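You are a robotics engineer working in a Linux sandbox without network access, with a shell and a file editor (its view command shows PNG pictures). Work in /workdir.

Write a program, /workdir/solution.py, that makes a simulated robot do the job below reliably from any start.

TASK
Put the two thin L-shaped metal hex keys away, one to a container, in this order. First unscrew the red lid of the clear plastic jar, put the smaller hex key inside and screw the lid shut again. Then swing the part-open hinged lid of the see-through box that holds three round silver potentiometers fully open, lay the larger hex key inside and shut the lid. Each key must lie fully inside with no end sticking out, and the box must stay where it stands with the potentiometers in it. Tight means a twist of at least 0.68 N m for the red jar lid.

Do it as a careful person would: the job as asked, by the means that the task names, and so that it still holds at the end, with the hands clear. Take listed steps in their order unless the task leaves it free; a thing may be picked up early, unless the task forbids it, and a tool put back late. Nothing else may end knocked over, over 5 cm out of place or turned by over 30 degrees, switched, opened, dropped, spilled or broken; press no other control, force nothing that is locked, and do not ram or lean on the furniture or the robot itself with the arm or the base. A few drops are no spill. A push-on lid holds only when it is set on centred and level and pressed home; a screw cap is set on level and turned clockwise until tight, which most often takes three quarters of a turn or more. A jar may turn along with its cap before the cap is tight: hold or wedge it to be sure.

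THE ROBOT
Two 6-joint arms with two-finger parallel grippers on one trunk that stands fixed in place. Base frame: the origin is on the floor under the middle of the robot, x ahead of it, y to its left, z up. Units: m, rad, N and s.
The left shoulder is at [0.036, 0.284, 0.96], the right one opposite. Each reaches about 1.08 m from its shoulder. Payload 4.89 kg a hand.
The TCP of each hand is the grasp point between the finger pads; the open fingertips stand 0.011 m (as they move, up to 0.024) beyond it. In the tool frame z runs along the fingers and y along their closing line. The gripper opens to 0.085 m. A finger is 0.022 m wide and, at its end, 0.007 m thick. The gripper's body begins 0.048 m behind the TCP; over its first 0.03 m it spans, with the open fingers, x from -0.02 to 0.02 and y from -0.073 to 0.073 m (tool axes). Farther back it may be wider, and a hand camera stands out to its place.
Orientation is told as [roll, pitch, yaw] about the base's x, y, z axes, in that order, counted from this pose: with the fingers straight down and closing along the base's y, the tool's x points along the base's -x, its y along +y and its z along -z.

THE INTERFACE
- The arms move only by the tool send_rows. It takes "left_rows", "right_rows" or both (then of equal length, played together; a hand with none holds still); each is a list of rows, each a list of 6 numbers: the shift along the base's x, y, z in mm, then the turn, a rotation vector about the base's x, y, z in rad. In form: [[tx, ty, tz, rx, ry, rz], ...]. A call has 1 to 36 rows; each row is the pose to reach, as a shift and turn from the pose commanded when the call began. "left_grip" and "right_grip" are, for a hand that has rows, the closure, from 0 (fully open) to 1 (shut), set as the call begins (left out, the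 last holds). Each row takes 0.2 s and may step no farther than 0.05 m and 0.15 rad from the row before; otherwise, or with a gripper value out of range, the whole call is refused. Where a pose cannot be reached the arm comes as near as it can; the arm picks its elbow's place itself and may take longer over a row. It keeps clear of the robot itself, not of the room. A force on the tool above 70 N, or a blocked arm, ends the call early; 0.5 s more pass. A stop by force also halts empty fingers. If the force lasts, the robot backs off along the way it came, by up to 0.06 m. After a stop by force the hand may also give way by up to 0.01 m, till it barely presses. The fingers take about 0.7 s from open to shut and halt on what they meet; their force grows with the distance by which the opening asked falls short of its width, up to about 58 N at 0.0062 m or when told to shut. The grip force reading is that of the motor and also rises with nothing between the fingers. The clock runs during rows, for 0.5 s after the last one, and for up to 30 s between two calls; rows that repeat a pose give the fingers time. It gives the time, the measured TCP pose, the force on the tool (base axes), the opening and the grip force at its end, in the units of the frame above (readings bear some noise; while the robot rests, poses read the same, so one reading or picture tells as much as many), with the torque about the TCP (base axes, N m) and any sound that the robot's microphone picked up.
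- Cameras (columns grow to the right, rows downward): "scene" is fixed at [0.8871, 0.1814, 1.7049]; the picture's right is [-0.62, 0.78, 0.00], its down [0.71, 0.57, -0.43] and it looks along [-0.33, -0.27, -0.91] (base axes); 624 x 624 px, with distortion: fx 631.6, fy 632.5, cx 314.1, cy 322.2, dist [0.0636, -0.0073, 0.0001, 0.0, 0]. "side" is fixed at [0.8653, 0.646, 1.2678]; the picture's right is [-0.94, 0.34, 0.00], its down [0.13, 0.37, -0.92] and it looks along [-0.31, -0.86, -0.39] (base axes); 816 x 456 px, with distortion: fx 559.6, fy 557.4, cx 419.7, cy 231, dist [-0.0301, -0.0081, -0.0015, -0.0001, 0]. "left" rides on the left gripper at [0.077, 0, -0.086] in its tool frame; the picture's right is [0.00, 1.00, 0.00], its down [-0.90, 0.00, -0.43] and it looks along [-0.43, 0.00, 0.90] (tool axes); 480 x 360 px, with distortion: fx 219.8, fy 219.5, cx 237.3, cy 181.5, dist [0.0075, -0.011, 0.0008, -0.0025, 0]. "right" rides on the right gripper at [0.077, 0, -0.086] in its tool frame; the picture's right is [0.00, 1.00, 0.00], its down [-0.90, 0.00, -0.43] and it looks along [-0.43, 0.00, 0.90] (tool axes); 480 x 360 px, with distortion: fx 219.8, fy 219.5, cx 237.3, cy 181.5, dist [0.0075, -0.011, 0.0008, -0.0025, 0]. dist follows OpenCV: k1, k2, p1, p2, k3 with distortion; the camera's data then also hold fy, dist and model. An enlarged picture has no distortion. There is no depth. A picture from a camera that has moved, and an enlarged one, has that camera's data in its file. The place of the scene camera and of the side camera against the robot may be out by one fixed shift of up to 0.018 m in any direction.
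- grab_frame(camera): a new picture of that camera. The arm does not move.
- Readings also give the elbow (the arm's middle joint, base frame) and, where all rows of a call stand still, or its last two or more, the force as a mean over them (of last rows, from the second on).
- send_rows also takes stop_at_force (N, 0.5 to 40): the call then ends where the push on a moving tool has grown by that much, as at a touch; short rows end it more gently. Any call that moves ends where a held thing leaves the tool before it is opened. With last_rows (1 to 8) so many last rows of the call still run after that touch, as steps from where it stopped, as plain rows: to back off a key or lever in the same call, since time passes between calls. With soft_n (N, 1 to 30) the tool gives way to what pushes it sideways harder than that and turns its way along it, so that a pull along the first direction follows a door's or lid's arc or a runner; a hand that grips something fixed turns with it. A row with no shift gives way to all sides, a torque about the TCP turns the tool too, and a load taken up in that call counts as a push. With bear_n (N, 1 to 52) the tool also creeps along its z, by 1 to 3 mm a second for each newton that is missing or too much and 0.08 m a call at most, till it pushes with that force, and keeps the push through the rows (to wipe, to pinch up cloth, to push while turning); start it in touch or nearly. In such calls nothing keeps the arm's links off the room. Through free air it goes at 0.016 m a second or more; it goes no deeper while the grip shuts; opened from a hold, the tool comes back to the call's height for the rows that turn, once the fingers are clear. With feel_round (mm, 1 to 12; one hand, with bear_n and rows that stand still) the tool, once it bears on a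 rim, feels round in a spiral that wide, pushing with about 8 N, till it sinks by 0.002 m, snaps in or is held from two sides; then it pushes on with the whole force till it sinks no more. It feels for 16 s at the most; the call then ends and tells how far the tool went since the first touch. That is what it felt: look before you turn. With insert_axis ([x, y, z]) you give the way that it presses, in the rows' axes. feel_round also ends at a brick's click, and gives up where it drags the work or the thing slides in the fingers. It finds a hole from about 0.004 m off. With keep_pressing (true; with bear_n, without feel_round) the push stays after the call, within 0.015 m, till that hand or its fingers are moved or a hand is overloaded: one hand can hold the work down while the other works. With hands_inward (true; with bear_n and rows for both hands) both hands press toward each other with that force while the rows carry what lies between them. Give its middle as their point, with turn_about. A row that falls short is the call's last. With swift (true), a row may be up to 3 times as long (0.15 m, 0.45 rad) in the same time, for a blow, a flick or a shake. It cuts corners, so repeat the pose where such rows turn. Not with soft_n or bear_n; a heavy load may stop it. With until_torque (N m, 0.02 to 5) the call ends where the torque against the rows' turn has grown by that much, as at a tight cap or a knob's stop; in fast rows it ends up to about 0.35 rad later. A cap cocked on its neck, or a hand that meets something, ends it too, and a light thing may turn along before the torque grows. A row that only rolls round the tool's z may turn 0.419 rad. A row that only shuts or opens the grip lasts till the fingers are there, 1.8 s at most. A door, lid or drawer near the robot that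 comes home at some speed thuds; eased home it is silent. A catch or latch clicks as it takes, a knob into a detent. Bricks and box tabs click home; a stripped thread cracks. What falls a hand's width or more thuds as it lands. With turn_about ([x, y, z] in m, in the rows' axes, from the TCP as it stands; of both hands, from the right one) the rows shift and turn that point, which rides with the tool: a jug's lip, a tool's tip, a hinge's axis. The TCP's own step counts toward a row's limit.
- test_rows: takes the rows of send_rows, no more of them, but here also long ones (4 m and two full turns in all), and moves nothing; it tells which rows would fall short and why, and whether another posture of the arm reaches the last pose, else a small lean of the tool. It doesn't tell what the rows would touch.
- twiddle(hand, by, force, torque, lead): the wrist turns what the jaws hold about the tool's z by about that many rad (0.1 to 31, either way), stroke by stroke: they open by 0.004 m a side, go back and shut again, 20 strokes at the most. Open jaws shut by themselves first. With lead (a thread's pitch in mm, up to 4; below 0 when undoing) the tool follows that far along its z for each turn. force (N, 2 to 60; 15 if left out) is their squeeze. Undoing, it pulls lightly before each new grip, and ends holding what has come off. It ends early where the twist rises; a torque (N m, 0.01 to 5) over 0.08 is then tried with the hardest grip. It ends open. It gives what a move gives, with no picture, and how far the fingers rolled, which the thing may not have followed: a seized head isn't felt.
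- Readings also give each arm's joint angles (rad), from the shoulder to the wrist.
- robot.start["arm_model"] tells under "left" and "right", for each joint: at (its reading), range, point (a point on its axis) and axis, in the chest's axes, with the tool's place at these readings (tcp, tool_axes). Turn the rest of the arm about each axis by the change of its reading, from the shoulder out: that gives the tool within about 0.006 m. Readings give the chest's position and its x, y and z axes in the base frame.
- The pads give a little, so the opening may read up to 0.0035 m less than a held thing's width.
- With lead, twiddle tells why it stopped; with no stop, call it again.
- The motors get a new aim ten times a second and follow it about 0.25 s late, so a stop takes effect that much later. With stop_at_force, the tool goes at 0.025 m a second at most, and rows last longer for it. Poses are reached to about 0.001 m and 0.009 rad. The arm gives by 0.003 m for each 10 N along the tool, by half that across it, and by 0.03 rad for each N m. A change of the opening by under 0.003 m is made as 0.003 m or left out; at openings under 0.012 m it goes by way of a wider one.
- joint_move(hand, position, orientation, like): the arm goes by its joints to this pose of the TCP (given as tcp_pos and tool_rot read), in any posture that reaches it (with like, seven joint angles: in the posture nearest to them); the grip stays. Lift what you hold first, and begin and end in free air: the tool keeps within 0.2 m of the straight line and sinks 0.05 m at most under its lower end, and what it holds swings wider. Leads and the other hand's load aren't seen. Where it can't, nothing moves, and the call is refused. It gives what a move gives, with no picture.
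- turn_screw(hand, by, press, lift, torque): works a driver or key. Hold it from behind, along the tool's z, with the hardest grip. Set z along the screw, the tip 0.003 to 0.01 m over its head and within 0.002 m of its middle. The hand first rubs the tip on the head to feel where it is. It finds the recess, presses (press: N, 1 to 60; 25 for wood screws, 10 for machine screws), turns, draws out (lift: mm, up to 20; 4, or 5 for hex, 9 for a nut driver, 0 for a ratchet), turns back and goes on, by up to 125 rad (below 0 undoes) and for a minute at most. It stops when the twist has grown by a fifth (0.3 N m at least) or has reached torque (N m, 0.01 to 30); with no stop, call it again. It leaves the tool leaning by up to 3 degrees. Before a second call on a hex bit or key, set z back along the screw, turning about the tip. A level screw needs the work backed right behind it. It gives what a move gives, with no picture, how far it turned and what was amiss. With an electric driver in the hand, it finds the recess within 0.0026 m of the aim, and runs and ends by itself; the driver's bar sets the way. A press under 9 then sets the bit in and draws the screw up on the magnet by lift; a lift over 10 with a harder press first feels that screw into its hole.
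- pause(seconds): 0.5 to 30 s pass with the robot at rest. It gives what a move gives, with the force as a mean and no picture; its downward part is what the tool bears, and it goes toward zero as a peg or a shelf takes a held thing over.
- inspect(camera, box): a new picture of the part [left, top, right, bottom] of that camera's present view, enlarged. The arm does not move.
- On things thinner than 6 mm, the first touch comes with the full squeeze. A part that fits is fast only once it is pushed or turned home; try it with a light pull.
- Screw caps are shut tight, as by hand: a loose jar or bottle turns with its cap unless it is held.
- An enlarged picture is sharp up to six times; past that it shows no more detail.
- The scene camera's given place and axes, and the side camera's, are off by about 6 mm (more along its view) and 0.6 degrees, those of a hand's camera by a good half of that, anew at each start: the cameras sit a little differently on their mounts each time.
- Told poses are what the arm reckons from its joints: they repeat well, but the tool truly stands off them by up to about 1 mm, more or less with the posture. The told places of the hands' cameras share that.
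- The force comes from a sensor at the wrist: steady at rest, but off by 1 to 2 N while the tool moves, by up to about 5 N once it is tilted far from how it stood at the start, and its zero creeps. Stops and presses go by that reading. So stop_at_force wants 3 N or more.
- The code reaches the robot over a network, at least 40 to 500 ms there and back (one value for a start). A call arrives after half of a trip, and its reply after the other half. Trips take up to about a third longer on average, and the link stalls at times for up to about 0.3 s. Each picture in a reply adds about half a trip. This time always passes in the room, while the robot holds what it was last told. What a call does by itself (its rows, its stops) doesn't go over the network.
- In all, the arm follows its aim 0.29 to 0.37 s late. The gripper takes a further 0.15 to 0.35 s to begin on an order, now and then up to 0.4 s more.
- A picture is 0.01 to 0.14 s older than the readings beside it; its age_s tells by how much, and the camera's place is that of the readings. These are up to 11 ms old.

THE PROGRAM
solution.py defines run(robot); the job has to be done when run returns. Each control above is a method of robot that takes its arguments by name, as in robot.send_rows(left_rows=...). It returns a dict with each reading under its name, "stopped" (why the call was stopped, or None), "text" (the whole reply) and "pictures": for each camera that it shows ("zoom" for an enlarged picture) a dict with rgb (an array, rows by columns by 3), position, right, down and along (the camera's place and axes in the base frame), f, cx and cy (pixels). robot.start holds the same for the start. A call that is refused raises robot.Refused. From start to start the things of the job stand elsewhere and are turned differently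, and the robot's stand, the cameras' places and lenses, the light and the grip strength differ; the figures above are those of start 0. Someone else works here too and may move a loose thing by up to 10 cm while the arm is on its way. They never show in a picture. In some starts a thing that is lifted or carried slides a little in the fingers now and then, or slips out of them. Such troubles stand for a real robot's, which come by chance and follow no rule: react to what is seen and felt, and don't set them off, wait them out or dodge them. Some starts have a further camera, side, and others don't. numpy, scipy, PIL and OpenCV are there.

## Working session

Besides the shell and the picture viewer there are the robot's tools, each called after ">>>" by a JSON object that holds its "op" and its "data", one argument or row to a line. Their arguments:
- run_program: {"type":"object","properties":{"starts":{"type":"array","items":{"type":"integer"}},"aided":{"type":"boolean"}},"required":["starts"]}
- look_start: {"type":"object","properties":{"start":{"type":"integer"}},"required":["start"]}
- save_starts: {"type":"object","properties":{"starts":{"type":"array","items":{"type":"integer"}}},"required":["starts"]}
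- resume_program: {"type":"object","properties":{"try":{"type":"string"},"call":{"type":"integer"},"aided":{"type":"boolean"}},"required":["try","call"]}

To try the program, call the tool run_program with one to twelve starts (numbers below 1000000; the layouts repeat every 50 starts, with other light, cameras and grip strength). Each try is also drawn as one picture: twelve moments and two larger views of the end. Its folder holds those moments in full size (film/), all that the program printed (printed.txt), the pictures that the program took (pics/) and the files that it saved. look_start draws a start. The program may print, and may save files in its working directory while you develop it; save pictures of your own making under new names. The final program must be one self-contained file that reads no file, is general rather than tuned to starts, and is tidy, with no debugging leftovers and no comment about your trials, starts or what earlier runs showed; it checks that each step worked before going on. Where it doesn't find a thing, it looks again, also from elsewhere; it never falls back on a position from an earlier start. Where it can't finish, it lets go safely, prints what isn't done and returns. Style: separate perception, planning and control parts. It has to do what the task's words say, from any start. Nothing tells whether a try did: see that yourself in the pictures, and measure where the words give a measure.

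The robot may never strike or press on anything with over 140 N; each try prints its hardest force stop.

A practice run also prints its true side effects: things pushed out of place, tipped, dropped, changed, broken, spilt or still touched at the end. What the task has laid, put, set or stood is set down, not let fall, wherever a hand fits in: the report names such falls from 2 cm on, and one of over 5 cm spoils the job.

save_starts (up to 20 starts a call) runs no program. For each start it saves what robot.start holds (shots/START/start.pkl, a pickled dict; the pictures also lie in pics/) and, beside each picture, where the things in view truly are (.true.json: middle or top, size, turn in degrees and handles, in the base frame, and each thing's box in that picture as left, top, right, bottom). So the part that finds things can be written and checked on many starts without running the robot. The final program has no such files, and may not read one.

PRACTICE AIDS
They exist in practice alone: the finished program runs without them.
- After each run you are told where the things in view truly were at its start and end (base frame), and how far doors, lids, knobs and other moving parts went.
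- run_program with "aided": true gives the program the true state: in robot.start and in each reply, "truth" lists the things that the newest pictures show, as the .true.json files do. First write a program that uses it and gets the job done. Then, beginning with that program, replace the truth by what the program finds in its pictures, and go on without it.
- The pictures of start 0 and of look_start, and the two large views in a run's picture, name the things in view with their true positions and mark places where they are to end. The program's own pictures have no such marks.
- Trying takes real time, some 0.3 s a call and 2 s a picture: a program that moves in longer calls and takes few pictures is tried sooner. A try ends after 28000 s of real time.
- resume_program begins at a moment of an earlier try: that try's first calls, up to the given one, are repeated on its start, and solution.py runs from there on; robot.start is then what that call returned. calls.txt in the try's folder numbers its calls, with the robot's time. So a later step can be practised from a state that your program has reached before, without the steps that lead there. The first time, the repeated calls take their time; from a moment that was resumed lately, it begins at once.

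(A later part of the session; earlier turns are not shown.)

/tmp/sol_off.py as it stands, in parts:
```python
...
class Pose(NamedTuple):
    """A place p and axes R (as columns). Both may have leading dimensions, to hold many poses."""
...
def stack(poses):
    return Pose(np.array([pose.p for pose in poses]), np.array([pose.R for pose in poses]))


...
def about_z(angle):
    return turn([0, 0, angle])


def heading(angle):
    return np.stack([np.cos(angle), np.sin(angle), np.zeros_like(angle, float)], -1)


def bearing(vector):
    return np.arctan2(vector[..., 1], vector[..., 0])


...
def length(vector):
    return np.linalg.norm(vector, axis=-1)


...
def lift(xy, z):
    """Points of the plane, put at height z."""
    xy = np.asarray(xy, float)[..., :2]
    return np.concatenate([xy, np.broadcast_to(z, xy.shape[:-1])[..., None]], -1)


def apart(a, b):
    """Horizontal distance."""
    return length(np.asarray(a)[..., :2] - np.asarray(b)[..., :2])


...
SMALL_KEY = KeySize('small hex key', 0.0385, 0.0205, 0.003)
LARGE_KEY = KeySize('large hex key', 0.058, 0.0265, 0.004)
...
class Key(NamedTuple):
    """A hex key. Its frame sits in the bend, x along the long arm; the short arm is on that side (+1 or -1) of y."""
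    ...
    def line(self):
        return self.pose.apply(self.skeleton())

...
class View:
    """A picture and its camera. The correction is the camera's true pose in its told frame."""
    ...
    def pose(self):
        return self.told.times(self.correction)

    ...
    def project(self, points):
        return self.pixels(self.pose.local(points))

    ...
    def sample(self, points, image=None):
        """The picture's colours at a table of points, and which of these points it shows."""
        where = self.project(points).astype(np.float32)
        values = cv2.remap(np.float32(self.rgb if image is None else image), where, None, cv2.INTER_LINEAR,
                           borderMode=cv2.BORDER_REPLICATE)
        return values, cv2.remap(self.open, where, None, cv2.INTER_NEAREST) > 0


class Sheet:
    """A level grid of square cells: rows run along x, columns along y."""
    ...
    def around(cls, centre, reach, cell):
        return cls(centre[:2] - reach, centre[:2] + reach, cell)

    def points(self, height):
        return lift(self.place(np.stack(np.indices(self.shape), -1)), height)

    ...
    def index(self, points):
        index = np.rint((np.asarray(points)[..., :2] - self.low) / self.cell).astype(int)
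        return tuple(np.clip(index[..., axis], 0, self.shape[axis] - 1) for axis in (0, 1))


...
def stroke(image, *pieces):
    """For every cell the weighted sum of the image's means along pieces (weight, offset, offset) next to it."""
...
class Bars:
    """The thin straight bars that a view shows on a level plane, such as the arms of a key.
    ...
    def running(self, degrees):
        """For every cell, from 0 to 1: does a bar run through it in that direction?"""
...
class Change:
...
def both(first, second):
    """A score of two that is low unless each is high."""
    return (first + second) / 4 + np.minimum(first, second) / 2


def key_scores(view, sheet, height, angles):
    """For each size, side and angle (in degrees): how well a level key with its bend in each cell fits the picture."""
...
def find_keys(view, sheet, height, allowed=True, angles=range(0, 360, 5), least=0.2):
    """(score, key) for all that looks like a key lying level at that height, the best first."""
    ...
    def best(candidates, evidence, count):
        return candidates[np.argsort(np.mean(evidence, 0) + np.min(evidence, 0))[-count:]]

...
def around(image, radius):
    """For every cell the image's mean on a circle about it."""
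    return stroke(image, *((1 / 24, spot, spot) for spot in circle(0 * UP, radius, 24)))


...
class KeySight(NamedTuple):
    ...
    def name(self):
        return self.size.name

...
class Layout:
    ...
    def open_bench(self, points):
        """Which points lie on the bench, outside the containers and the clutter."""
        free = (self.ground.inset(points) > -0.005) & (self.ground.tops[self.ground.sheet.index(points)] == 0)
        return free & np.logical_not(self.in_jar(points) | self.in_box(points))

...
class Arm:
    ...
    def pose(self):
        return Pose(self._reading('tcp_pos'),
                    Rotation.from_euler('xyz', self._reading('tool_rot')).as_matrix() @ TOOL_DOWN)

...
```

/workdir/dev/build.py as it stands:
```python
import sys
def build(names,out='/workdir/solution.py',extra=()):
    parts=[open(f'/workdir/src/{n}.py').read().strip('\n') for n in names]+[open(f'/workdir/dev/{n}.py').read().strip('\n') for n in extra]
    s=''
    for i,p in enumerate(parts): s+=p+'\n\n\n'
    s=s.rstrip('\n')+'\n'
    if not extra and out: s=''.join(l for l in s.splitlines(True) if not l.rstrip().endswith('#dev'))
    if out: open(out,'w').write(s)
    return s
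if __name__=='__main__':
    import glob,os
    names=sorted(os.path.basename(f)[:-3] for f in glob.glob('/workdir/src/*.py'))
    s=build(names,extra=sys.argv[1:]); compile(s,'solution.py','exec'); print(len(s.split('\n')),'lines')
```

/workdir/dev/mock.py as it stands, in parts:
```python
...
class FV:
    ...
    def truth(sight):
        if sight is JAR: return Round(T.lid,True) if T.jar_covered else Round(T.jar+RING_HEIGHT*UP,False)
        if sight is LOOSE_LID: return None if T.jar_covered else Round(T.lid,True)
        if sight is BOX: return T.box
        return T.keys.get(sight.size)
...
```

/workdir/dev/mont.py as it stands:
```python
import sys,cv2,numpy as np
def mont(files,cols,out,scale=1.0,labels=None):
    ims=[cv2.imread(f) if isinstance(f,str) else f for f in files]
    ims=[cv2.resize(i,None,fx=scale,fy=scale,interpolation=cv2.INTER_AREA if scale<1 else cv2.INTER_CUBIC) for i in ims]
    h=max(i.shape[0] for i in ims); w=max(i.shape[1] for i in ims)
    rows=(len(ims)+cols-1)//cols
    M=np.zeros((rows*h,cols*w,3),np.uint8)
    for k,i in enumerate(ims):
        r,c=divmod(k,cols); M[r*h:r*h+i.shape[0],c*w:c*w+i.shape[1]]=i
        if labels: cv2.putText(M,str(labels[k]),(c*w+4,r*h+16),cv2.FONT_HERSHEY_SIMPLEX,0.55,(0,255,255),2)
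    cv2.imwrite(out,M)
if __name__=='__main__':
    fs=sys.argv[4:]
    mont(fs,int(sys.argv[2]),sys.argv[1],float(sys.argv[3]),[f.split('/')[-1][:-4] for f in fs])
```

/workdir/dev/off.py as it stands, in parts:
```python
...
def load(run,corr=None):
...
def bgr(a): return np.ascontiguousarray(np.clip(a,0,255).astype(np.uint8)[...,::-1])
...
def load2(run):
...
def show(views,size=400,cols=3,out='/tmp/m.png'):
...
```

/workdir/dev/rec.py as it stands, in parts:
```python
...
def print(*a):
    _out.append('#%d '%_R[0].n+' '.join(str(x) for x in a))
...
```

```bash
cd /workdir && python - <<'E'
import pickle,glob,numpy as np
hs=[]
for f in sorted(glob.glob('runs/*/log.pkl')):
    try:
        x=pickle.load(open(f,'rb'))
        if isinstance(x,tuple) and 'height' in x[1]: hs.append((f.split('/')[1],round(1000*(x[1]['height']-0.86),1)))
    except Exception as e: pass
print(hs); print(np.std([h for _,h in hs]),np.mean([h for _,h in hs]))
E
cat src/34_lidplans.py src/22_ground.py src/24_jar.py
```

```text
[('015_start0', np.float64(-0.3)), ('016_start0', np.float64(0.6)), ('017_start0', np.float64(-0.6)), ('018_start1', np.float64(-0.1)), ('018_start10', np.float64(0.2)), ('018_start2', np.float64(-0.1)), ('018_start3', np.float64(0.4)), ('018_start4', np.float64(-0.8)), ('018_start5', np.float64(0.1)), ('018_start6', np.float64(-0.5)), ('018_start7', np.float64(-0.2)), ('018_start8', np.float64(1.2)), ('018_start9', np.float64(1.4)), ('019_start1', np.float64(-0.1)), ('019_start7', np.float64(-0.1)), ('020_start4', np.float64(-0.1)), ('020_start7', np.float64(-0.8)), ('022_start1', np.float64(0.9)), ('022_start10', np.float64(0.8)), ('022_start2', np.float64(0.7)), ('022_start3', np.float64(0.7)), ('022_start4', np.float64(-0.2)), ('022_start9', np.float64(0.7)), ('023_start0',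 np.float64(0.0)), ('023_start11', np.float64(-0.3)), ('023_start12', np.float64(0.0)), ('023_start13', np.float64(0.8)), ('023_start14', np.float64(-0.2)), ('023_start18', np.float64(0.3)), ('023_start19', np.float64(1.3)), ('023_start6', np.float64(-0.9)), ('024_start0', np.float64(-0.9)), ('024_start12', np.float64(0.1)), ('024_start13', np.float64(1.2)), ('024_start6', np.float64(-0.8)), ('025_start0', np.float64(0.0)), ('025_start12', np.float64(0.1)), ('025_start13', np.float64(1.0)), ('025_start19', np.float64(1.3)), ('026_start55', np.float64(-0.8)), ('026_start58', np.float64(-0.5)), ('026_start65', np.float64(2.6)), ('026_start72', np.float64(0.8)), ('026_start76', np.float64(0.1)), ('026_start77', np.float64(0.8)), ('026_start89', np.float64(0.5)), ('026_start96', np.float64(0.5)), ('026_start97', np.float64(-1.1)), ('026_start98', np.float64(-0.4))]
0.7423748153823327 0.1897959183673469
# ======================================================================================
# Planning: the jar's lid and the box's flap
# ======================================================================================

RUN_UP, STROKE, THREAD_PITCH = 0.07, radians(96), 0.003


class Hold(NamedTuple):
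    """One hand holds the jar from the side, pointing along a way, while the other turns the lid from above."""
    holder: object
    turner: object
    way: float
    lean: float

    def holding(self, foot):
        """The holder's pose, as low on the jar as its wrist allows."""
        axes = hand_axes(self.way + math.pi, self.lean, self.way)
        return Pose(foot + (0.008 - (hand_points(FULL_OPENING) @ axes[2]).min()) * UP, axes).backed(0.004)

    def ready(self, foot):
        """Where the holder changes its posture, in free air."""
        return self.holding(foot).backed(0.18).shifted(0.17 * UP)

    def turning(self, top, share):
        """The turner's pose at the lid's top, at a share from 0 to 1 of a stroke that undoes it."""
        return Pose(top, hand_axes(self.way + (share - 0.5) * STROKE))


def plan_hold(arms, relief, foot):
    skin, options = hand_points(FULL_OPENING), []
    for (holder, turner), swing, lean in itertools.product(itertools.permutations(arms),
                                                           np.radians(np.arange(-40, 61, 10)), np.radians([75, 80])):
        hold = Hold(holder, turner, bearing(foot - holder.chain.base) + swing, lean)
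        run_up = stack([hold.holding(foot).backed(way) for way in np.linspace(0, RUN_UP, 6)] + [hold.ready(foot)])
        strokes = stack([hold.turning(foot + (SHUT_JAR_HEIGHT + rise) * UP, share)
                         for rise in (0.0, 0.04) for share in np.linspace(0, 1, 9)])
        margins = margin_of(holder, relief, run_up, skin, flipped=True), margin_of(turner, relief, strokes, skin)
        options.append((sum(margin_cost(margin.min()) for margin in margins) + abs(swing - 0.15) + 4 * lean, hold))
    cost, hold = min(options, key=lambda option: option[0])
    if np.isinf(cost):
        raise Trouble('the hands find no room at the jar')
    return hold


def plan_lid_grip(arm, relief, top, yaw):
    """(cost, pose) of the open hand about a lid with that top, turned as near to a yaw as may be."""
    swings, skin = np.radians(np.arange(-180, 180, 15)), hand_points(FULL_OPENING)
    poses = stack([Pose(top, hand_axes(yaw + swing)) for swing in swings])
    margin = np.minimum(*(margin_of(arm, relief, poses.shifted(rise * UP), skin) for rise in (0.0, 0.05)))
    cost = margin_cost(margin) + 0.4 * abs(swings)
    return cost.min(), poses.pick(cost.argmin())


def plan_lid_rest(arm, relief, foot):
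    """The pose in which the hand lays the lid on a free spot near the jar."""
    for spot in free_spots(relief, foot - 0.05 * heading(0.0), 0.055)[:400]:
        if arm.chain.solve(Pose(spot + 0.16 * UP, hand_axes(0.0)))[0][2] > 0.6:
            cost, pose = plan_lid_grip(arm, relief, spot + LID_HEIGHT * UP, bearing(-arm.pose.R[:, 0]))
            if cost < 1.0:
                return pose
    raise Trouble('no free place for the jar lid')


def plan_jar_grip(arms, relief, foot, other_foot):
    """(arm, pose) of a grip from above on the jar's top, which the hand can keep as far as the other place."""
    skin, options = hand_points(FULL_OPENING), []
    for arm, yaw, lean in itertools.product(arms, np.radians(np.arange(-180, 180, 15)), np.radians(range(-36, 37, 12))):
        poses = stack([Pose(place + (JAR_HEIGHT + rise) * UP, hand_axes(yaw, lean))
                       for place in (foot, other_foot) for rise in (0.0, 0.04)])
        options.append((margin_cost(margin_of(arm, relief, poses, skin).min()) + abs(lean), arm, poses.pick(0)))
    cost, arm, pose = min(options, key=lambda option: option[0])
    if np.isinf(cost) or relief.room(circle(other_foot, JAR_RADIUS), 0.0) < 0:
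        raise Trouble('the jar cannot be put back')
    return arm, pose


def flap_push(arms, relief, box, leans, corner_side, corner_path):
    """(arm, poses) that lead a corner of the shut fingertips along a path in the box's frame; it depends on the lean."""
    corner, skin = np.array([corner_side * PAD_HALF_WIDTH, 0, fingertip(0)]), hand_points(0.0)
    for lean, arm in itertools.product(np.radians(leans), sorted(arms, key=lambda arm: apart(arm.chain.base, box.pose.p))):
        axes = box.pose.R @ hand_axes(0.0, lean)
        poses = [Pose(place - axes @ corner, axes) for place in box.pose.apply(corner_path(lean))]
        if margin_of(arm, relief, stack(poses), skin).all():
            return arm, poses
    raise Trouble('no hand reaches the lid of the box')


def plan_flap_opening(arms, relief, box, beyond):
    """The fingertips come in under the flap, push it back to its stop (or that far beyond) and draw away."""
    first, last = max(box.angle - radians(15), radians(25)), FLAP_OPEN - radians(1.5) + beyond
    arc = [flap_point(angle, 0.052) for angle in np.linspace(first, last, 2 + math.ceil((last - first) / 0.1))]
    entry = np.linspace(arc[0] + (-0.04, 0, 0.013), arc[0], 5)
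    exit_ = np.linspace(arc[-1], arc[-1] + (-0.035, 0, 0.03), 5)
    return flap_push(arms, relief, box, (50, 42, 34, 58), -1, lambda lean: np.vstack([entry, arc, exit_]))


def plan_flap_closing(arms, relief, box):
    """The fingertips come down behind the flap and draw it forward, without sliding on it, until it is nearly shut."""
    def corner_path(lean):
        reach, overlap, fingers = FLAP_LENGTH + FLAP_TAB, 0.012, hand_axes(0.0, lean)[:, 2]
        arc = [flap_point(angle, reach) + overlap * fingers if angle > math.pi / 2 - lean else
               flap_point(angle, reach - overlap) for angle in np.arange(box.angle + radians(10), radians(8), -0.09)]
        return np.vstack([np.linspace(arc[0] + 0.035 * UP, arc[0], 5), arc])

    return flap_push(arms, relief, box, (12, 18, 24, 30, 36, 42), 1, corner_path)
def disc(radius):
    reach = math.ceil(radius)
    return np.uint8(np.hypot(*np.ogrid[-reach:reach + 1, -reach:reach + 1]) <= radius + 0.3)


class Stereo:
    """The surface that two views taken side by side along y show, by its parallax against the bench."""

    def __init__(self, pair, height):
        first, second = sorted(pair, key=lambda view: view.pose.p[1])
        self.eye, self.height = first.pose.p, height
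        self.sheet = Sheet(np.array(WORK_AREA[0]) - (0, 0.35), np.array(WORK_AREA[1]) + 0.3, 0.002)
        self.plane, pictures, masks = self.sheet.points(height), [], []
        for view in (first, second):
            colours, shown = view.sample(self.plane, cv2.GaussianBlur(np.float32(view.rgb), (0, 0), 0.6))
            shown = cv2.morphologyEx(np.uint8(shown), cv2.MORPH_OPEN, disc(20))
            pictures.append(np.uint8(15.9 * np.sqrt(colours)) * shown[..., None])
            masks.append(cv2.erode(shown, disc(4)) > 0)
        matcher = cv2.StereoSGBM_create(minDisparity=-6, numDisparities=48, blockSize=5, P1=600, P2=2400,
                                        disp12MaxDiff=1, uniquenessRatio=10, speckleWindowSize=60, speckleRange=1,
                                        mode=cv2.STEREO_SGBM_MODE_HH)
        parallax = cv2.medianBlur(matcher.compute(*pictures), 5) / 16 * self.sheet.cell
        partner = self.sheet.index(self.plane - parallax[..., None] * (0, 1, 0))
        self.valid = (parallax > -6 * self.sheet.cell) & masks[0] & masks[1][partner]
        share = parallax / (second.pose.p[1] - self.eye[1] + parallax)
        self.points = self.plane + (self.eye - self.plane) * share[..., None]

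    def sees_through(self, points):
        """Which points hang in what this pair shows to be free air."""
        surface = cv2.dilate(np.where(self.valid, self.points[..., 2], np.inf), disc(3))
        return surface[self.sheet.index(seen_against(self.eye, points, self.height))] < points[:, 2] - 0.025


class Ground:
    """The bench: its height, where it is bare, and how high the things that are no part of the job stand on it."""

    def __init__(self, pairs, height):
        self.height, self.sheet = height, Sheet(*WORK_AREA, 0.004)
        stereos = [Stereo(pair, height) for pair in pairs]
        points = np.vstack([stereo.points[stereo.valid] for stereo in stereos])
        backdrop = np.vstack([stereo.plane[stereo.valid] for stereo in stereos])
        inside = ((points[:, :2] > WORK_AREA[0]) & (points[:, :2] < WORK_AREA[1])).all(1)
        level = self._density(points[inside & (abs(points[:, 2] - height) < 0.006)])
        patches = ndimage.label(cv2.morphologyEx(np.uint8(level > 1.5), cv2.MORPH_OPEN, disc(4)))[0]
        self.bare = patches == 1 + np.bincount(patches[patches > 0] - 1, minlength=1).argmax()
        if self.bare.sum() * self.sheet.cell ** 2 < 0.05:
            raise Trouble('no bench to be seen')
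        front = self.sheet.place(np.column_stack([self.bare.argmax(0), range(self.sheet.shape[1])]))[self.bare.any(0)]
        self._front_edge = stats.siegelslopes(*front.T)
        points = points[inside & (points[:, 2] > height + 0.012) & (self.inset(backdrop) > 0.01)]
        points = points[~np.any([stereo.sees_through(points) for stereo in stereos], 0)]
        self.tops = np.zeros(self.sheet.shape, np.float32)
        np.maximum.at(self.tops, self.sheet.index(points), points[:, 2])
        self.tops = cv2.morphologyEx(self.tops * (self._density(points) > 1), cv2.MORPH_CLOSE, disc(2))
        self._drop_specks()

    def _density(self, points):
        counts = np.zeros(self.sheet.shape)
        np.add.at(counts, self.sheet.index(points), 1)
        return ndimage.uniform_filter(counts, 3)

    def inset(self, points):
        """How far points lie behind the bench's front edge."""
        return points[..., 0] - np.polyval(self._front_edge, points[..., 1])

    def strike(self, centre, radius):
        """Takes a thing of the job off the map, as it has a model of its own."""
        self.tops[apart(self.sheet.points(0), centre) < radius] = 0
        self._drop_specks()

    def _drop_specks(self):
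        patches = ndimage.label(self.tops > 0)[0]
        self.tops[np.bincount(patches.ravel())[patches] < 25] = 0

    def clutter(self, margin):
        return cv2.dilate(self.tops, disc(margin / self.sheet.cell))
# ======================================================================================
# Perception: the jar and its lid
# ======================================================================================

def redness(colours):
    """From 0 for wood, orange and grey to 1 for red and pink."""
    red, green, blue = np.moveaxis(colours, -1, 0)
    return np.clip(((red - green - 1.5 * np.maximum(green - blue, 0)) / (red + 30) - 0.06) / 0.14, 0, 1)


def around(image, radius):
    """For every cell the image's mean on a circle about it."""
    return stroke(image, *((1 / 24, spot, spot) for spot in circle(0 * UP, radius, 24)))


def find_red_round(view, sheet, height, filled):
    """(score, centre) for the best match to the lid (filled) or to the ring under the open jar's neck."""
    colours, shown = view.sample(sheet.points(height))
    red = redness(colours) * shown
    middle = around(red, RING_RADIUS / 2 / sheet.cell)
    scores = (around(cv2.dilate(red, disc(0.002 / sheet.cell)), (RING_RADIUS - 0.002) / sheet.cell)
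              - around(red, (RING_RADIUS + 0.005) / sheet.cell) - (1 - middle if filled else middle))
    scores = cv2.GaussianBlur(scores, (0, 0), 0.001 / sheet.cell)
    return scores.max(), lift(sheet.place(np.unravel_index(scores.argmax(), scores.shape)), height)


def fit_red_edge(view, centre):
    """The exact centre and the radius of the outer edge of the lid or ring; the sides that show are left out."""
    ways, radii = circle(0 * UP, 1, 90), RING_RADIUS + np.arange(-0.007, 0.007, 0.0002)
    for _ in range(2):
        colours, shown = view.sample(centre + radii[:, None] * ways[:, None])
        shade = ndimage.gaussian_filter1d((colours[..., 0] - colours[..., 1]) / (colours[..., 0] + 30), 1.5, order=1)
        edge = shade.argmin(1)
        good = shown.all(1) & (redness(colours).max(1) > 0.5) & (ways @ (view.pose.p - centre) < RING_RADIUS - 0.003)
        if good.sum() < 30:
            return None
        points = (centre + radii[edge, None] * ways)[good]
        fit = optimize.least_squares(lambda values: apart(points, values) - values[2], [*centre[:2], RING_RADIUS],
                                     loss='cauchy', f_scale=0.0004, x_scale=0.001)
        centre = lift(fit.x, centre[2])
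    return (centre, fit.x[2]) if np.median(abs(fit.fun)) < 0.0006 else None


def still_there(view, top):
    """Does the view show the red edge of the lid or ring about that place? None if it is too much hidden to tell."""
    radii = RING_RADIUS + np.linspace(-0.005, 0.002, 8)
    colours, shown = view.sample(top + radii[:, None] * circle(0 * UP, 1)[:, None])
    shown = shown.all(1)
    return None if shown.mean() < 0.4 else bool(np.mean(redness(colours)[shown].max(1) > 0.5) > 0.75)
```

```bash
cd /workdir && cat runs/026_start76/out.txt | head -30; python - <<'E'
exec(open('dev/off.py').read())
V,L=load2('026_start76')
ks=[c for c,v in V.items() if isinstance(c,int) and 95<c<135]
print([(c,V[c].camera,V[c].tag[-40:]) for c in ks])
show([V[c] for c in ks][:12],size=400,cols=4)
E
```

```text
#60 Done: find the things.
#68 holder sees [-1.7 -1.3 89. ]
#105 Done: open the jar.
#122 askew score 0.61
#122 askew small hex key [0.8742, -0.0685, 0.8601] 0.061 [ 0.918 -0.052  0.875]
#124 Trouble with "put the small key into the jar": no free way for the right arm to [ 0.902 -0.05   0.938].
#139 askew score 0.54
#139 askew small hex key [0.9175, -0.0518, 0.8601] 0.061 [ 0.876 -0.069  0.864]
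#159 hover look 1.4 2.04
#219 Trouble with "put the small key into the jar": the small hex key is not to be seen.
#253 Trouble with "put the small key into the jar": the small hex key is not to be seen.
#287 Trouble with "put the small key into the jar": the small hex key is not to be seen.
#287 Not done: put the small key into the jar, screw the jar shut, open the box, lay the large key into the box, shut the box
#288 Done: draw the hands back.
[(105, 'right', 'find/_look_near/_look_at/glance/close_up'), (107, 'right', 'find/_look_near/_look_at/glance/close_up'), (109, 'right', 'find/_look_near/_look_at/glance/close_up'), (111, 'right', 'lace/_look_near/_look_at/glance/close_up'), (112, 'right', 'lace/_look_near/_look_at/places/close_up'), (114, 'right', 'lace/_look_near/_look_at/glance/close_up'), (116, 'right', 'lace/_look_near/_look_at/glance/close_up'), (118, 'right', 'y_is_near_its_place/_look_askew/close_up'), (120, 'right', 'y_is_near_its_place/_look_askew/close_up'), (122, 'right', 'y_is_near_its_place/_look_askew/close_up'), (123, 'right', 'ick_up/mind_the_jar/seems_moved/close_up'), (126, 'right', 'find/_look_near/_look_at/glance/close_up'), (128, 'right', 'find/_look_near/_look_at/glance/close_up'), (130, 'right', 'lace/_look_near/_look_at/glance/close_up'), (131, 'right', 'lace/_look_near/_look_at/places/close_up'), (133, 'right', 'lace/_look_near/_look_at/glance/close_up')]
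```

View /tmp/m.png

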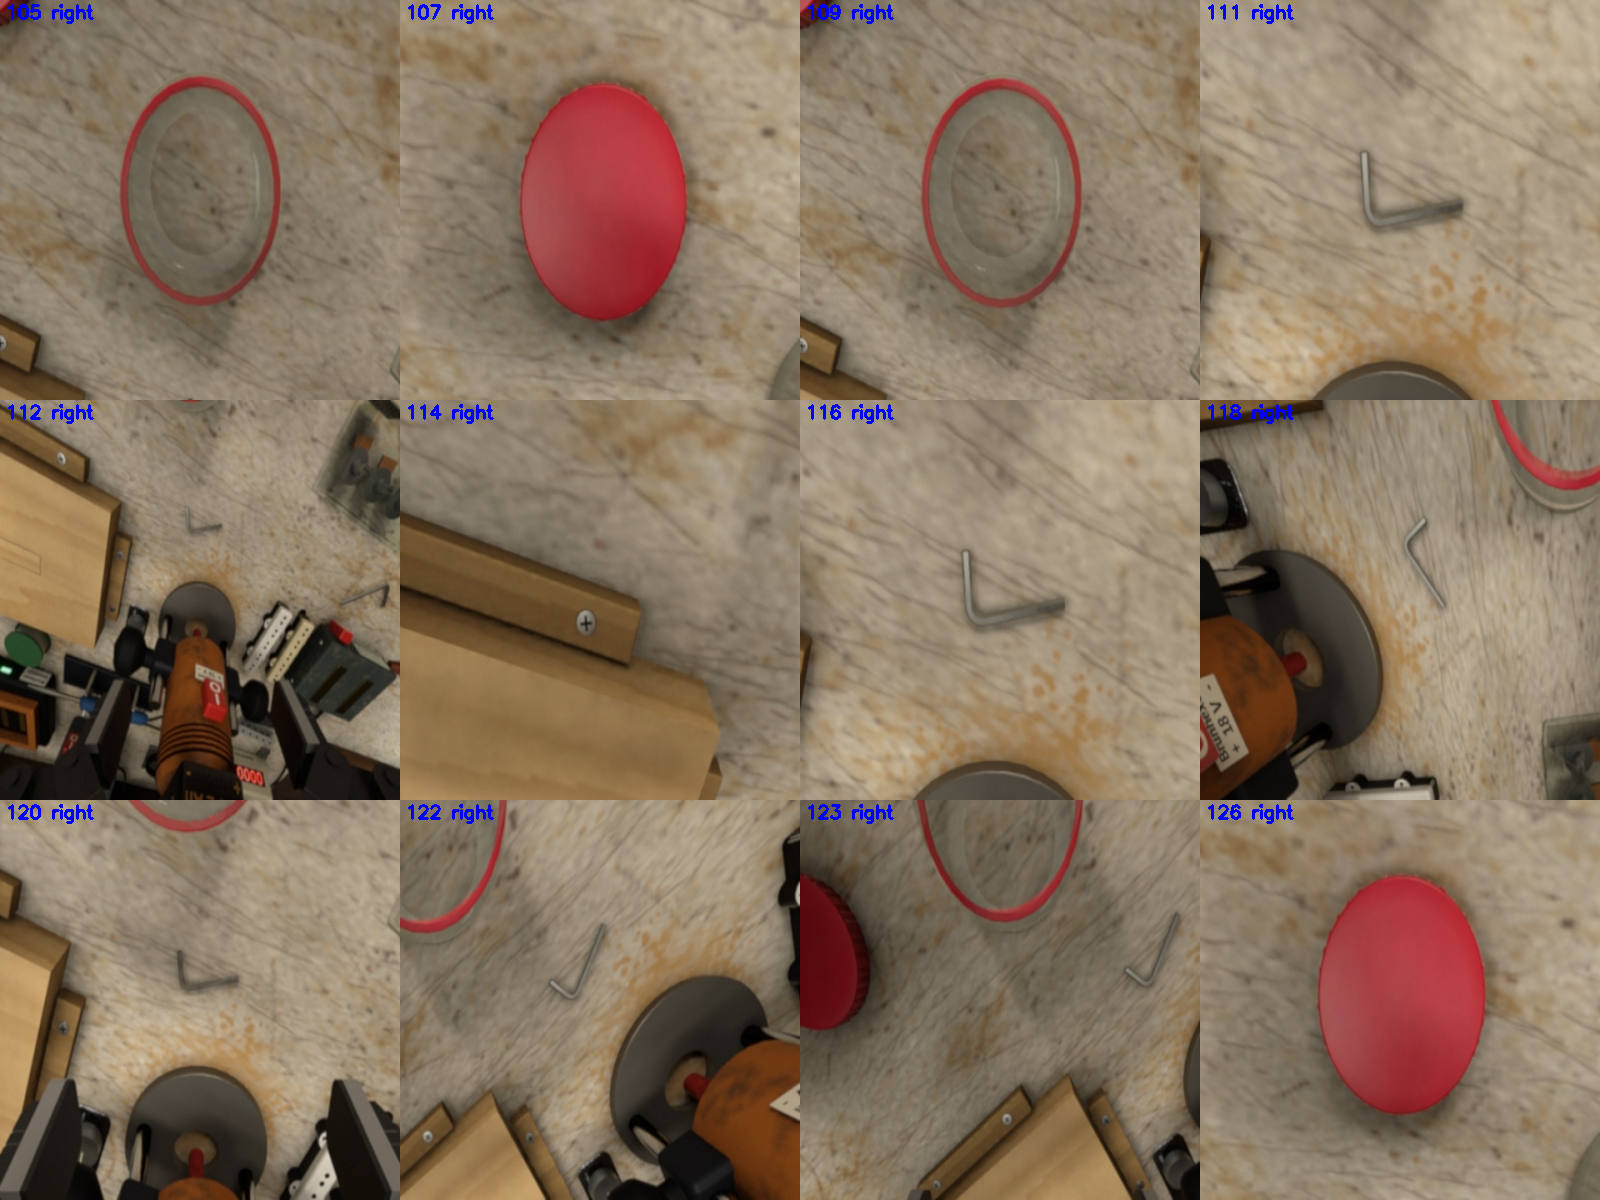

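```bash
cd /workdir && cat > /tmp/a4.py <<'E'
exec(open('dev/off.py').read())
def truekey(t,size):
    off={SMALL_KEY:(14.5,6.5),LARGE_KEY:(22.7,8)}[size]
    R=about_z(radians(t['yaw']+147)); return Key(size,1,Pose(lift(np.array(t['centre'])-R@np.array([*off,0])/1000,0.86+size.thick/2),R))
ims=[]
for run,cs,size in (('026_start76',(58,60,111,116,130),SMALL_KEY),('026_start58',(210,),LARGE_KEY)):
  V,L=load2(run)
  for c in cs:
    if c not in V: continue
    v=V[c]; k=truekey(v.truth[size.name],size); sh=Sheet.around(k.middle,0.06,0.0006); h=L.ground.height+size.thick/2
    f=find_keys(v,sh,h,least=0.1)
    print(c,[(round(float(s),2),q.size.name[:5],q.side,round(1000*apart(q.middle,k.middle),1)) for s,q in f[:4]], L.open_bench(k.line()).mean())
    B=Bars(v,sh,h); col,_=v.sample(sh.points(h)); d=round(math.degrees(bearing(k.pose.R[:,0])))
    ims+=[bgr(col),cv2.cvtColor(np.uint8(np.clip(128+300*B._contrast,0,255)),cv2.COLOR_GRAY2BGR),cv2.cvtColor(np.uint8(255*np.maximum(B.running(d%180),B.running((d+85)%180))),cv2.COLOR_GRAY2BGR)]
show(ims,size=270,cols=6)
E
python /tmp/a4.py
```

```text
60 [(0.49, 'small', 1, np.float64(1.3)), (0.12, 'large', -1, np.float64(27.7)), (0.12, 'large', 1, np.float64(37.4))] 1.0
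111 [(0.34, 'large', 1, np.float64(8.4)), (0.12, 'large', 1, np.float64(25.6)), (0.11, 'large', -1, np.float64(26.0))] 1.0
116 [(0.33, 'large', 1, np.float64(9.1)), (0.12, 'large', 1, np.float64(25.7)), (0.11, 'small', -1, np.float64(31.8))] 1.0
130 [(0.48, 'small', 1, np.float64(1.9)), (0.11, 'large', -1, np.float64(17.4))] 1.0
210 [(0.19, 'large', 1, np.float64(38.9)), (0.16, 'large', -1, np.float64(10.1)), (0.12, 'small', 1, np.float64(44.8)), (0.11, 'large', 1, np.float64(18.4))] 1.0
```

View /tmp/m.png

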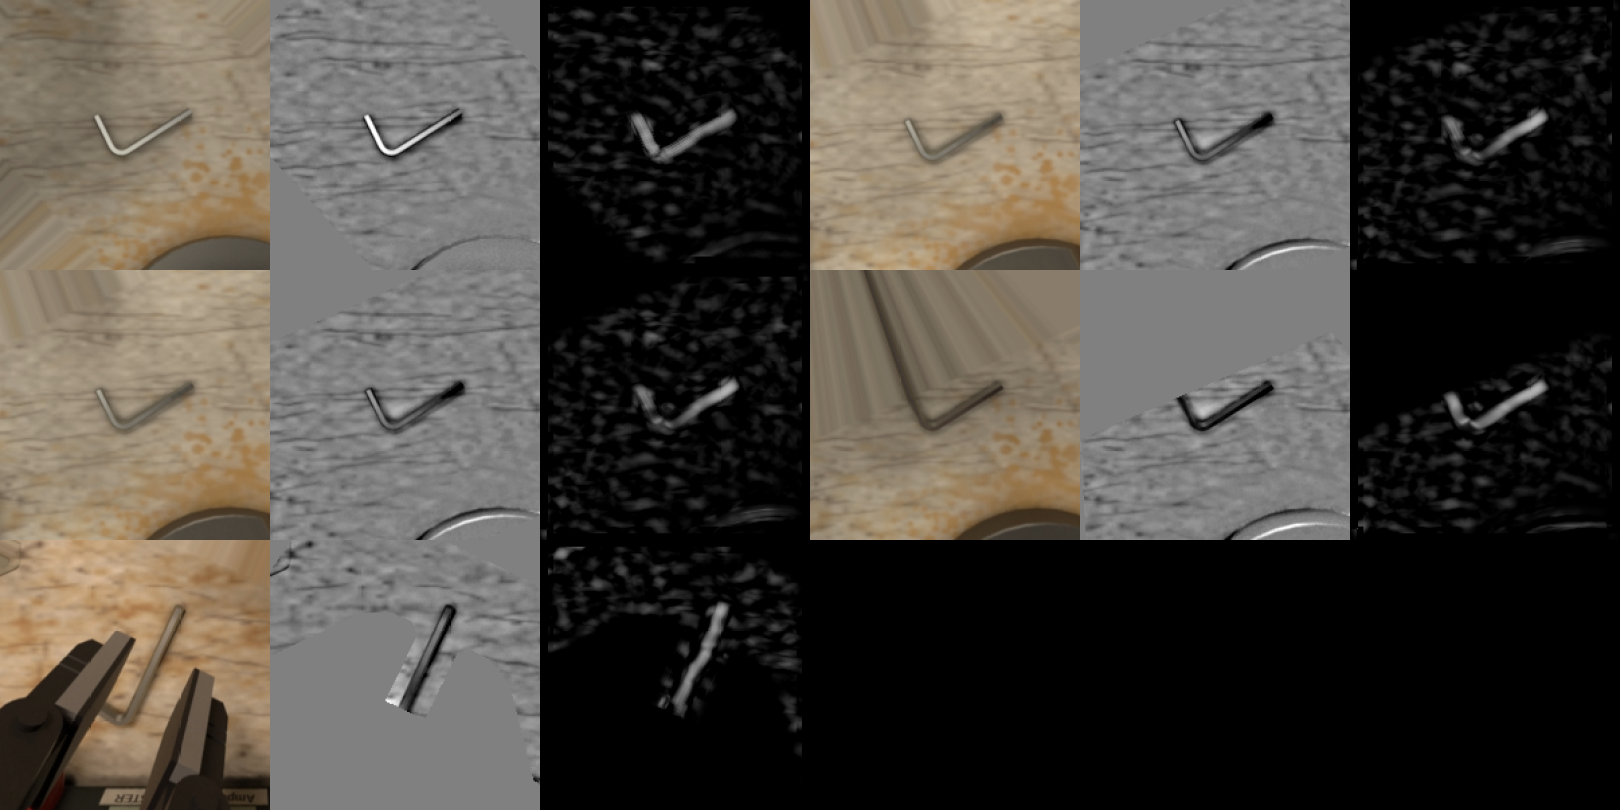

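```bash
cd /workdir && cat > /tmp/a5.py <<'E'
exec(open('dev/off.py').read())
def truekey(t,size):
    off={SMALL_KEY:(14.5,6.5),LARGE_KEY:(22.7,8)}[size]
    R=about_z(radians(t['yaw']+147)); return Key(size,1,Pose(lift(np.array(t['centre'])-R@np.array([*off,0])/1000,0.86+size.thick/2),R))
out=[]
for f in sorted(glob.glob('runs/*/log.pkl')):
    run=f.split('/')[1]
    if int(run[:3])<18 or run[:3] in('021','024','025'): continue
    try: V,L=load2(run)
    except Exception as e: continue
    seen=[]
    for c,v in V.items():
        if 'glance' not in v.tag or v.tool is None or '/jar/' in v.tag or '/box/' in v.tag or 'loose_lid' in v.tag or 'hold_jar' in v.tag: continue
        for size in (SMALL_KEY,LARGE_KEY):
            t=v.truth.get(size.name)
            if not t or t['centre'][2]>0.864 or t['tilt']>5: continue
            k=truekey(t,size)
            if length(v.project(k.middle)-np.array(v.rgb.shape[:2])/2)>0.2*v.rgb.shape[0]: continue
            if any(length(v.tool.p-p)<0.004 and length(v.tool.R-R).max()<0.05 for p,R in seen): continue
            seen.append((v.tool.p,v.tool.R))
            d=dict(v.__dict__); d['told']=tuple(d['told']); d['correction']=tuple(d['correction']); d['tool']=tuple(d['tool']); d['rgb']=cv2.imencode('.png',d['rgb'])[1]; d['open']=cv2.imencode('.png',d['open'])[1]; d.pop('truth'); d.pop('state')
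            out.append((run,c,d,size is LARGE_KEY,tuple(k.pose),L.ground.height))
pickle.dump(out,open('/tmp/keyviews.pkl','wb')); print(len(out))
E
time python /tmp/a5.py; ls -la /tmp/keyviews.pkl
cat > dev/keyeval.py <<'E'
exec(open('/workdir/dev/off.py').read())
def keyviews():
    for run,c,d,large,pose,h in pickle.load(open('/tmp/keyviews.pkl','rb')):
        v=View.__new__(View); v.__dict__.update(d); v.told=Pose(*v.told); v.correction=Pose(*v.correction); v.tool=Pose(*v.tool)
        v.rgb=cv2.imdecode(v.rgb,1); v.open=cv2.imdecode(v.open,0)
        yield run,v,Key(LARGE_KEY if large else SMALL_KEY,1,Pose(*pose)),h
if __name__=='__main__':
    rows=[]
    for run,v,k,h in keyviews():
        sh=Sheet.around(k.middle,0.06,0.0006); best={}
        near=apart(sh.points(0),k.pose.p)<0.03; close=apart(sh.points(0),k.pose.p)<0.004
        for (size,side,deg),s in key_scores(v,sh,h+k.size.thick/2,range(0,360,5)):
            n='right' if size==k.size else 'wrong'
            best[n]=max(best.get(n,0),s[close if n=='right' else near].max())
        rows.append((run,v.call,k.size.name[:5],'last_look/glance' in v.tag,best['right'],best['wrong']))
    R=np.array([r[4:] for r in rows]); ratio=R[:,1]/R[:,0]
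    for nm in('small','large'):
        m=np.array([r[2]==nm for r in rows]); print(nm,m.sum(),'right pct',np.percentile(R[m,0],[0,2,5,25,50]).round(2),'ratio pct',np.percentile(ratio[m],[0,5,50,75,90,95,98,100]).round(2))
    for i in np.argsort(-ratio)[:16]: print(rows[i][:4],R[i].round(2))
E
time python dev/keyeval.py
```

```text
1
-rw-r--r-- 1 agent agent 218779 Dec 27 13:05 /tmp/keyviews.pkl
real	0m5.464s
user	0m5.454s
sys	0m0.183s
Traceback (most recent call last):
  File "/workdir/dev/keyeval.py", line 18, in <module>
    m=np.array([r[2]==nm for r in rows]); print(nm,m.sum(),'right pct',np.percentile(R[m,0],[0,2,5,25,50]).round(2),'ratio pct',np.percentile(ratio[m],[0,5,50,75,90,95,98,100]).round(2))
                                                                       ~~~~~~~~~~~~~^^^^^^^^^^^^^^^^^^^^^^
IndexError: index -1 is out of bounds for axis 0 with size 0

real	0m0.831s
user	0m0.959s
sys	0m0.072s
```

```bash
cd /workdir && python - <<'E'
exec(open('dev/off.py').read())
V,L=load2('026_start76')
for c in (60,111): print(V[c].tag,V[c].truth['small hex key'],V[c].rgb.shape)
E
```

```text
achieve/everything/_find/_look_all_over/_look_at/glance/close_up {'name': 'small hex key', 'centre': [0.871, -0.07, 0.862], 'size': [0.035, 0.04, 0.004], 'yaw': -25.0, 'tilt': 0, 'foot_top_z': [0.86, 0.864]} (358, 480, 3)
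achieve/stow_small_key/fetch_key/key/key_is_near_its_place/_look_near/_look_at/glance/close_up {'name': 'small hex key', 'centre': [0.871, -0.07, 0.862], 'size': [0.035, 0.04, 0.004], 'yaw': -25.0, 'tilt': 0, 'foot_top_z': [0.86, 0.864]} (358, 480, 3)
```

```bash
cd /workdir && sed -i 's/np.array(v.rgb.shape\[:2\])\/2)>0.2\*/v.size\/2)>0.25*/' /tmp/a5.py && python /tmp/a5.py && time python dev/keyeval.py
```

```text
225
small 139 right pct [0.17 0.31 0.37 0.45 0.49] ratio pct [0.57 0.63 0.72 0.78 0.83 0.87 0.94 1.29]
large 86 right pct [0.13 0.24 0.36 0.46 0.52] ratio pct [0.6  0.63 0.73 0.77 0.84 1.   1.22 1.58]
('022_start2', 194, 'large', False) [0.26 0.41]
('023_start14', 57, 'large', False) [0.21 0.31]
('023_start6', 96, 'small', False) [0.17 0.22]
('026_start58', 210, 'large', True) [0.13 0.15]
('026_start76', 111, 'small', False) [0.32 0.34]
('020_start7', 39, 'large', False) [0.35 0.36]
('018_start7', 39, 'large', False) [0.35 0.36]
('019_start7', 39, 'large', False) [0.36 0.36]
('019_start7', 83, 'small', False) [0.41 0.41]
('022_start10', 44, 'small', False) [0.48 0.45]
('018_start10', 43, 'small', False) [0.49 0.45]
('018_start4', 180, 'small', False) [0.48 0.43]
('019_start7', 118, 'small', False) [0.42 0.37]
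('023_start12', 97, 'small', False) [0.44 0.38]
('018_start6', 95, 'small', False) [0.23 0.2 ]
('026_start77', 119, 'small', False) [0.41 0.35]
real	0m53.840s
user	0m53.609s
sys	0m0.408s
```

```bash
cd /workdir && cat > /tmp/a6.py <<'E'
__name__='x'
exec(open('dev/keyeval.py').read())
want=[('022_start2',194),('023_start14',57),('023_start6',96),('026_start76',111),('020_start7',39),('019_start7',83),('022_start10',44),('018_start4',180),('023_start12',97),('018_start6',95)]
ims=[]
for run,v,k,h in keyviews():
    if (run,v.call) not in want: continue
    sh=Sheet.around(k.middle,0.06,0.0006); z=h+k.size.thick/2
    B=Bars(v,sh,z); col,_=v.sample(sh.points(z)); d=round(math.degrees(bearing(k.pose.R[:,0])))
    f=find_keys(v,sh,z,least=0.1)[0][1]
    ev=cv2.cvtColor(np.uint8(255*np.maximum(B.running(d%180),B.running((d+85)%180))),cv2.COLOR_GRAY2BGR)
    cv2.polylines(ev,[np.int32(np.stack(sh.index(f.line())[::-1],-1))],False,(0,0,255))
    im=bgr(col); cv2.putText(im,f'{run[2:]} {v.call}',(3,14),0,0.45,(255,0,0),1)
    ims+=[im,cv2.cvtColor(np.uint8(np.clip(128+300*B._contrast,0,255)),cv2.COLOR_GRAY2BGR),ev]
show(ims,size=260,cols=6)
E
python /tmp/a6.py
```

```text
(no output)
```

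View /tmp/m.png

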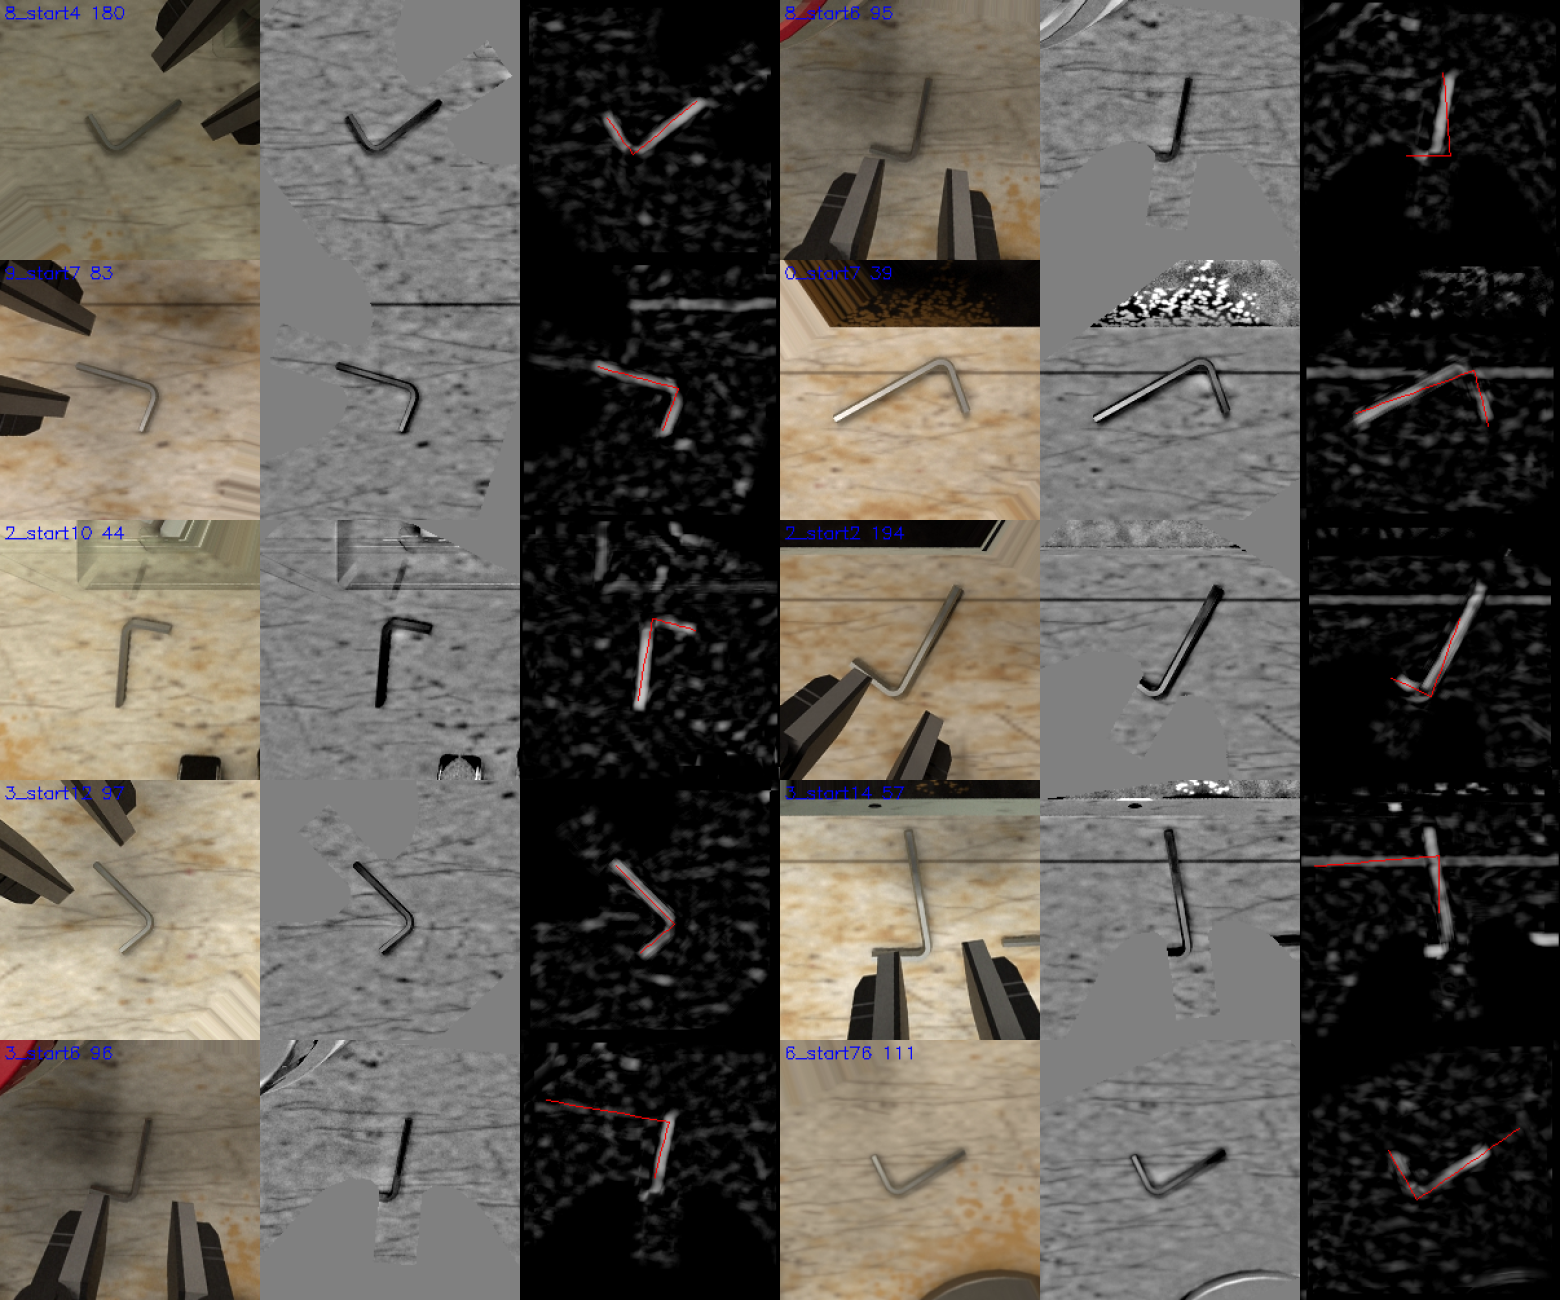

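```bash
cd /workdir && cat > /tmp/a7.py <<'E'
__name__='x'
exec(open('dev/keyeval.py').read())
variants={'base':(0.6,0.5,0.001,0.007,0.5,0.35),'A':(0.72,0.5,0.001,0.007,0.5,0.35),'B':(0.72,0.8,0.002,0.008,0.5,0.35),'C':(0.72,0.8,0.002,0.008,0.75,0.2),'D':(0.75,1.0,0.003,0.009,0.75,0.1),'E':(0.72,0.8,0.003,0.009,1.0,0.1)}
res={n:[] for n in variants}; meta=[]
part=int(sys.argv[1])
for i,(run,v,k,h) in enumerate(keyviews()):
    if i%2!=part: continue
    sheet=Sheet.around(k.middle,0.06,0.0006)
    near=apart(sheet.points(0),k.pose.p)<0.03; close=apart(sheet.points(0),k.pose.p)<0.004
    running=functools.cache(Bars(v,sheet,h+k.size.thick/2).running)
    d0=5*round(math.degrees(bearing(k.pose.R[:,0]))/5); meta.append((run,v.call,k.size is LARGE_KEY))
    for n,(cut,pen,e0,e1,mix,ex) in variants.items():
        def arm(degrees, reach):
            way, evidence = heading(radians(degrees)) / sheet.cell, running(degrees % 180)
            inner = stroke(evidence, (1, 0.005 * way, cut * reach * way), (-0.5, -0.005 * way, -0.011 * way))
            outer = stroke(evidence, (1, cut * reach * way, (reach - 0.001) * way),(-pen, (reach + e0) * way, (reach + e1) * way))
            return (1-mix)*(inner+outer)/2+mix*np.minimum(inner,outer)
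        best={}
        for size,deg in itertools.product((SMALL_KEY,LARGE_KEY),range(d0-15,d0+16,5)):
            s=both(arm(deg,size.long),arm(deg+85,size.short))*(size.long/SMALL_KEY.long)**ex
            nm='right' if size==k.size else 'wrong'
            best[nm]=max(best.get(nm,0),s[close if nm=='right' else near].max())
        res[n].append((best['right'],best['wrong']))
pickle.dump((meta,res),open(f'/tmp/kv{part}.pkl','wb'))
E
cat > /tmp/a8.py <<'E'
import pickle,numpy as np
np.set_printoptions(suppress=True,linewidth=200)
a,b=(pickle.load(open(f'/tmp/kv{p}.pkl','rb')) for p in(0,1)); meta=a[0]+b[0]; L=np.array([m[2] for m in meta])
for n in a[1]:
    R=np.array(a[1][n]+b[1][n]); r=R[:,1]/R[:,0]
    for nm,m in(('small',~L),('large',L)): print(n,nm,'right',np.percentile(R[m,0],[2,5,25,50]).round(2),'ratio',np.percentile(r[m],[50,90,95,98,100]).round(2))
E
export OMP_NUM_THREADS=1; time (python /tmp/a7.py 0 & python /tmp/a7.py 1; wait); python /tmp/a8.py
```

```text
base small right [0.31 0.37 0.45 0.49] ratio [0.72 0.83 0.86 0.92 1.06]
base large right [0.24 0.36 0.47 0.52] ratio [0.72 0.8  0.84 1.22 1.58]
A small right [0.33 0.38 0.45 0.5 ] ratio [0.53 0.61 0.67 0.72 0.74]
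A large right [0.22 0.39 0.47 0.53] ratio [0.71 0.79 0.89 1.2  1.71]
B small right [0.33 0.37 0.45 0.5 ] ratio [0.53 0.61 0.67 0.71 0.78]
B large right [0.22 0.4  0.47 0.53] ratio [0.69 0.79 0.85 1.2  1.71]
C small right [0.32 0.36 0.44 0.49] ratio [0.43 0.53 0.6  0.63 0.74]
C large right [0.17 0.36 0.44 0.49] ratio [0.73 0.85 0.9  1.36 2.05]
D small right [0.32 0.37 0.45 0.5 ] ratio [0.39 0.49 0.53 0.6  0.67]
D large right [0.16 0.35 0.41 0.47] ratio [0.76 0.9  0.95 1.42 2.18]
E small right [0.31 0.36 0.44 0.49] ratio [0.36 0.48 0.54 0.57 0.75]
E large right [0.14 0.32 0.42 0.47] ratio [0.78 0.89 0.94 1.56 2.72]
real	0m11.308s
user	0m21.965s
sys	0m0.243s
```

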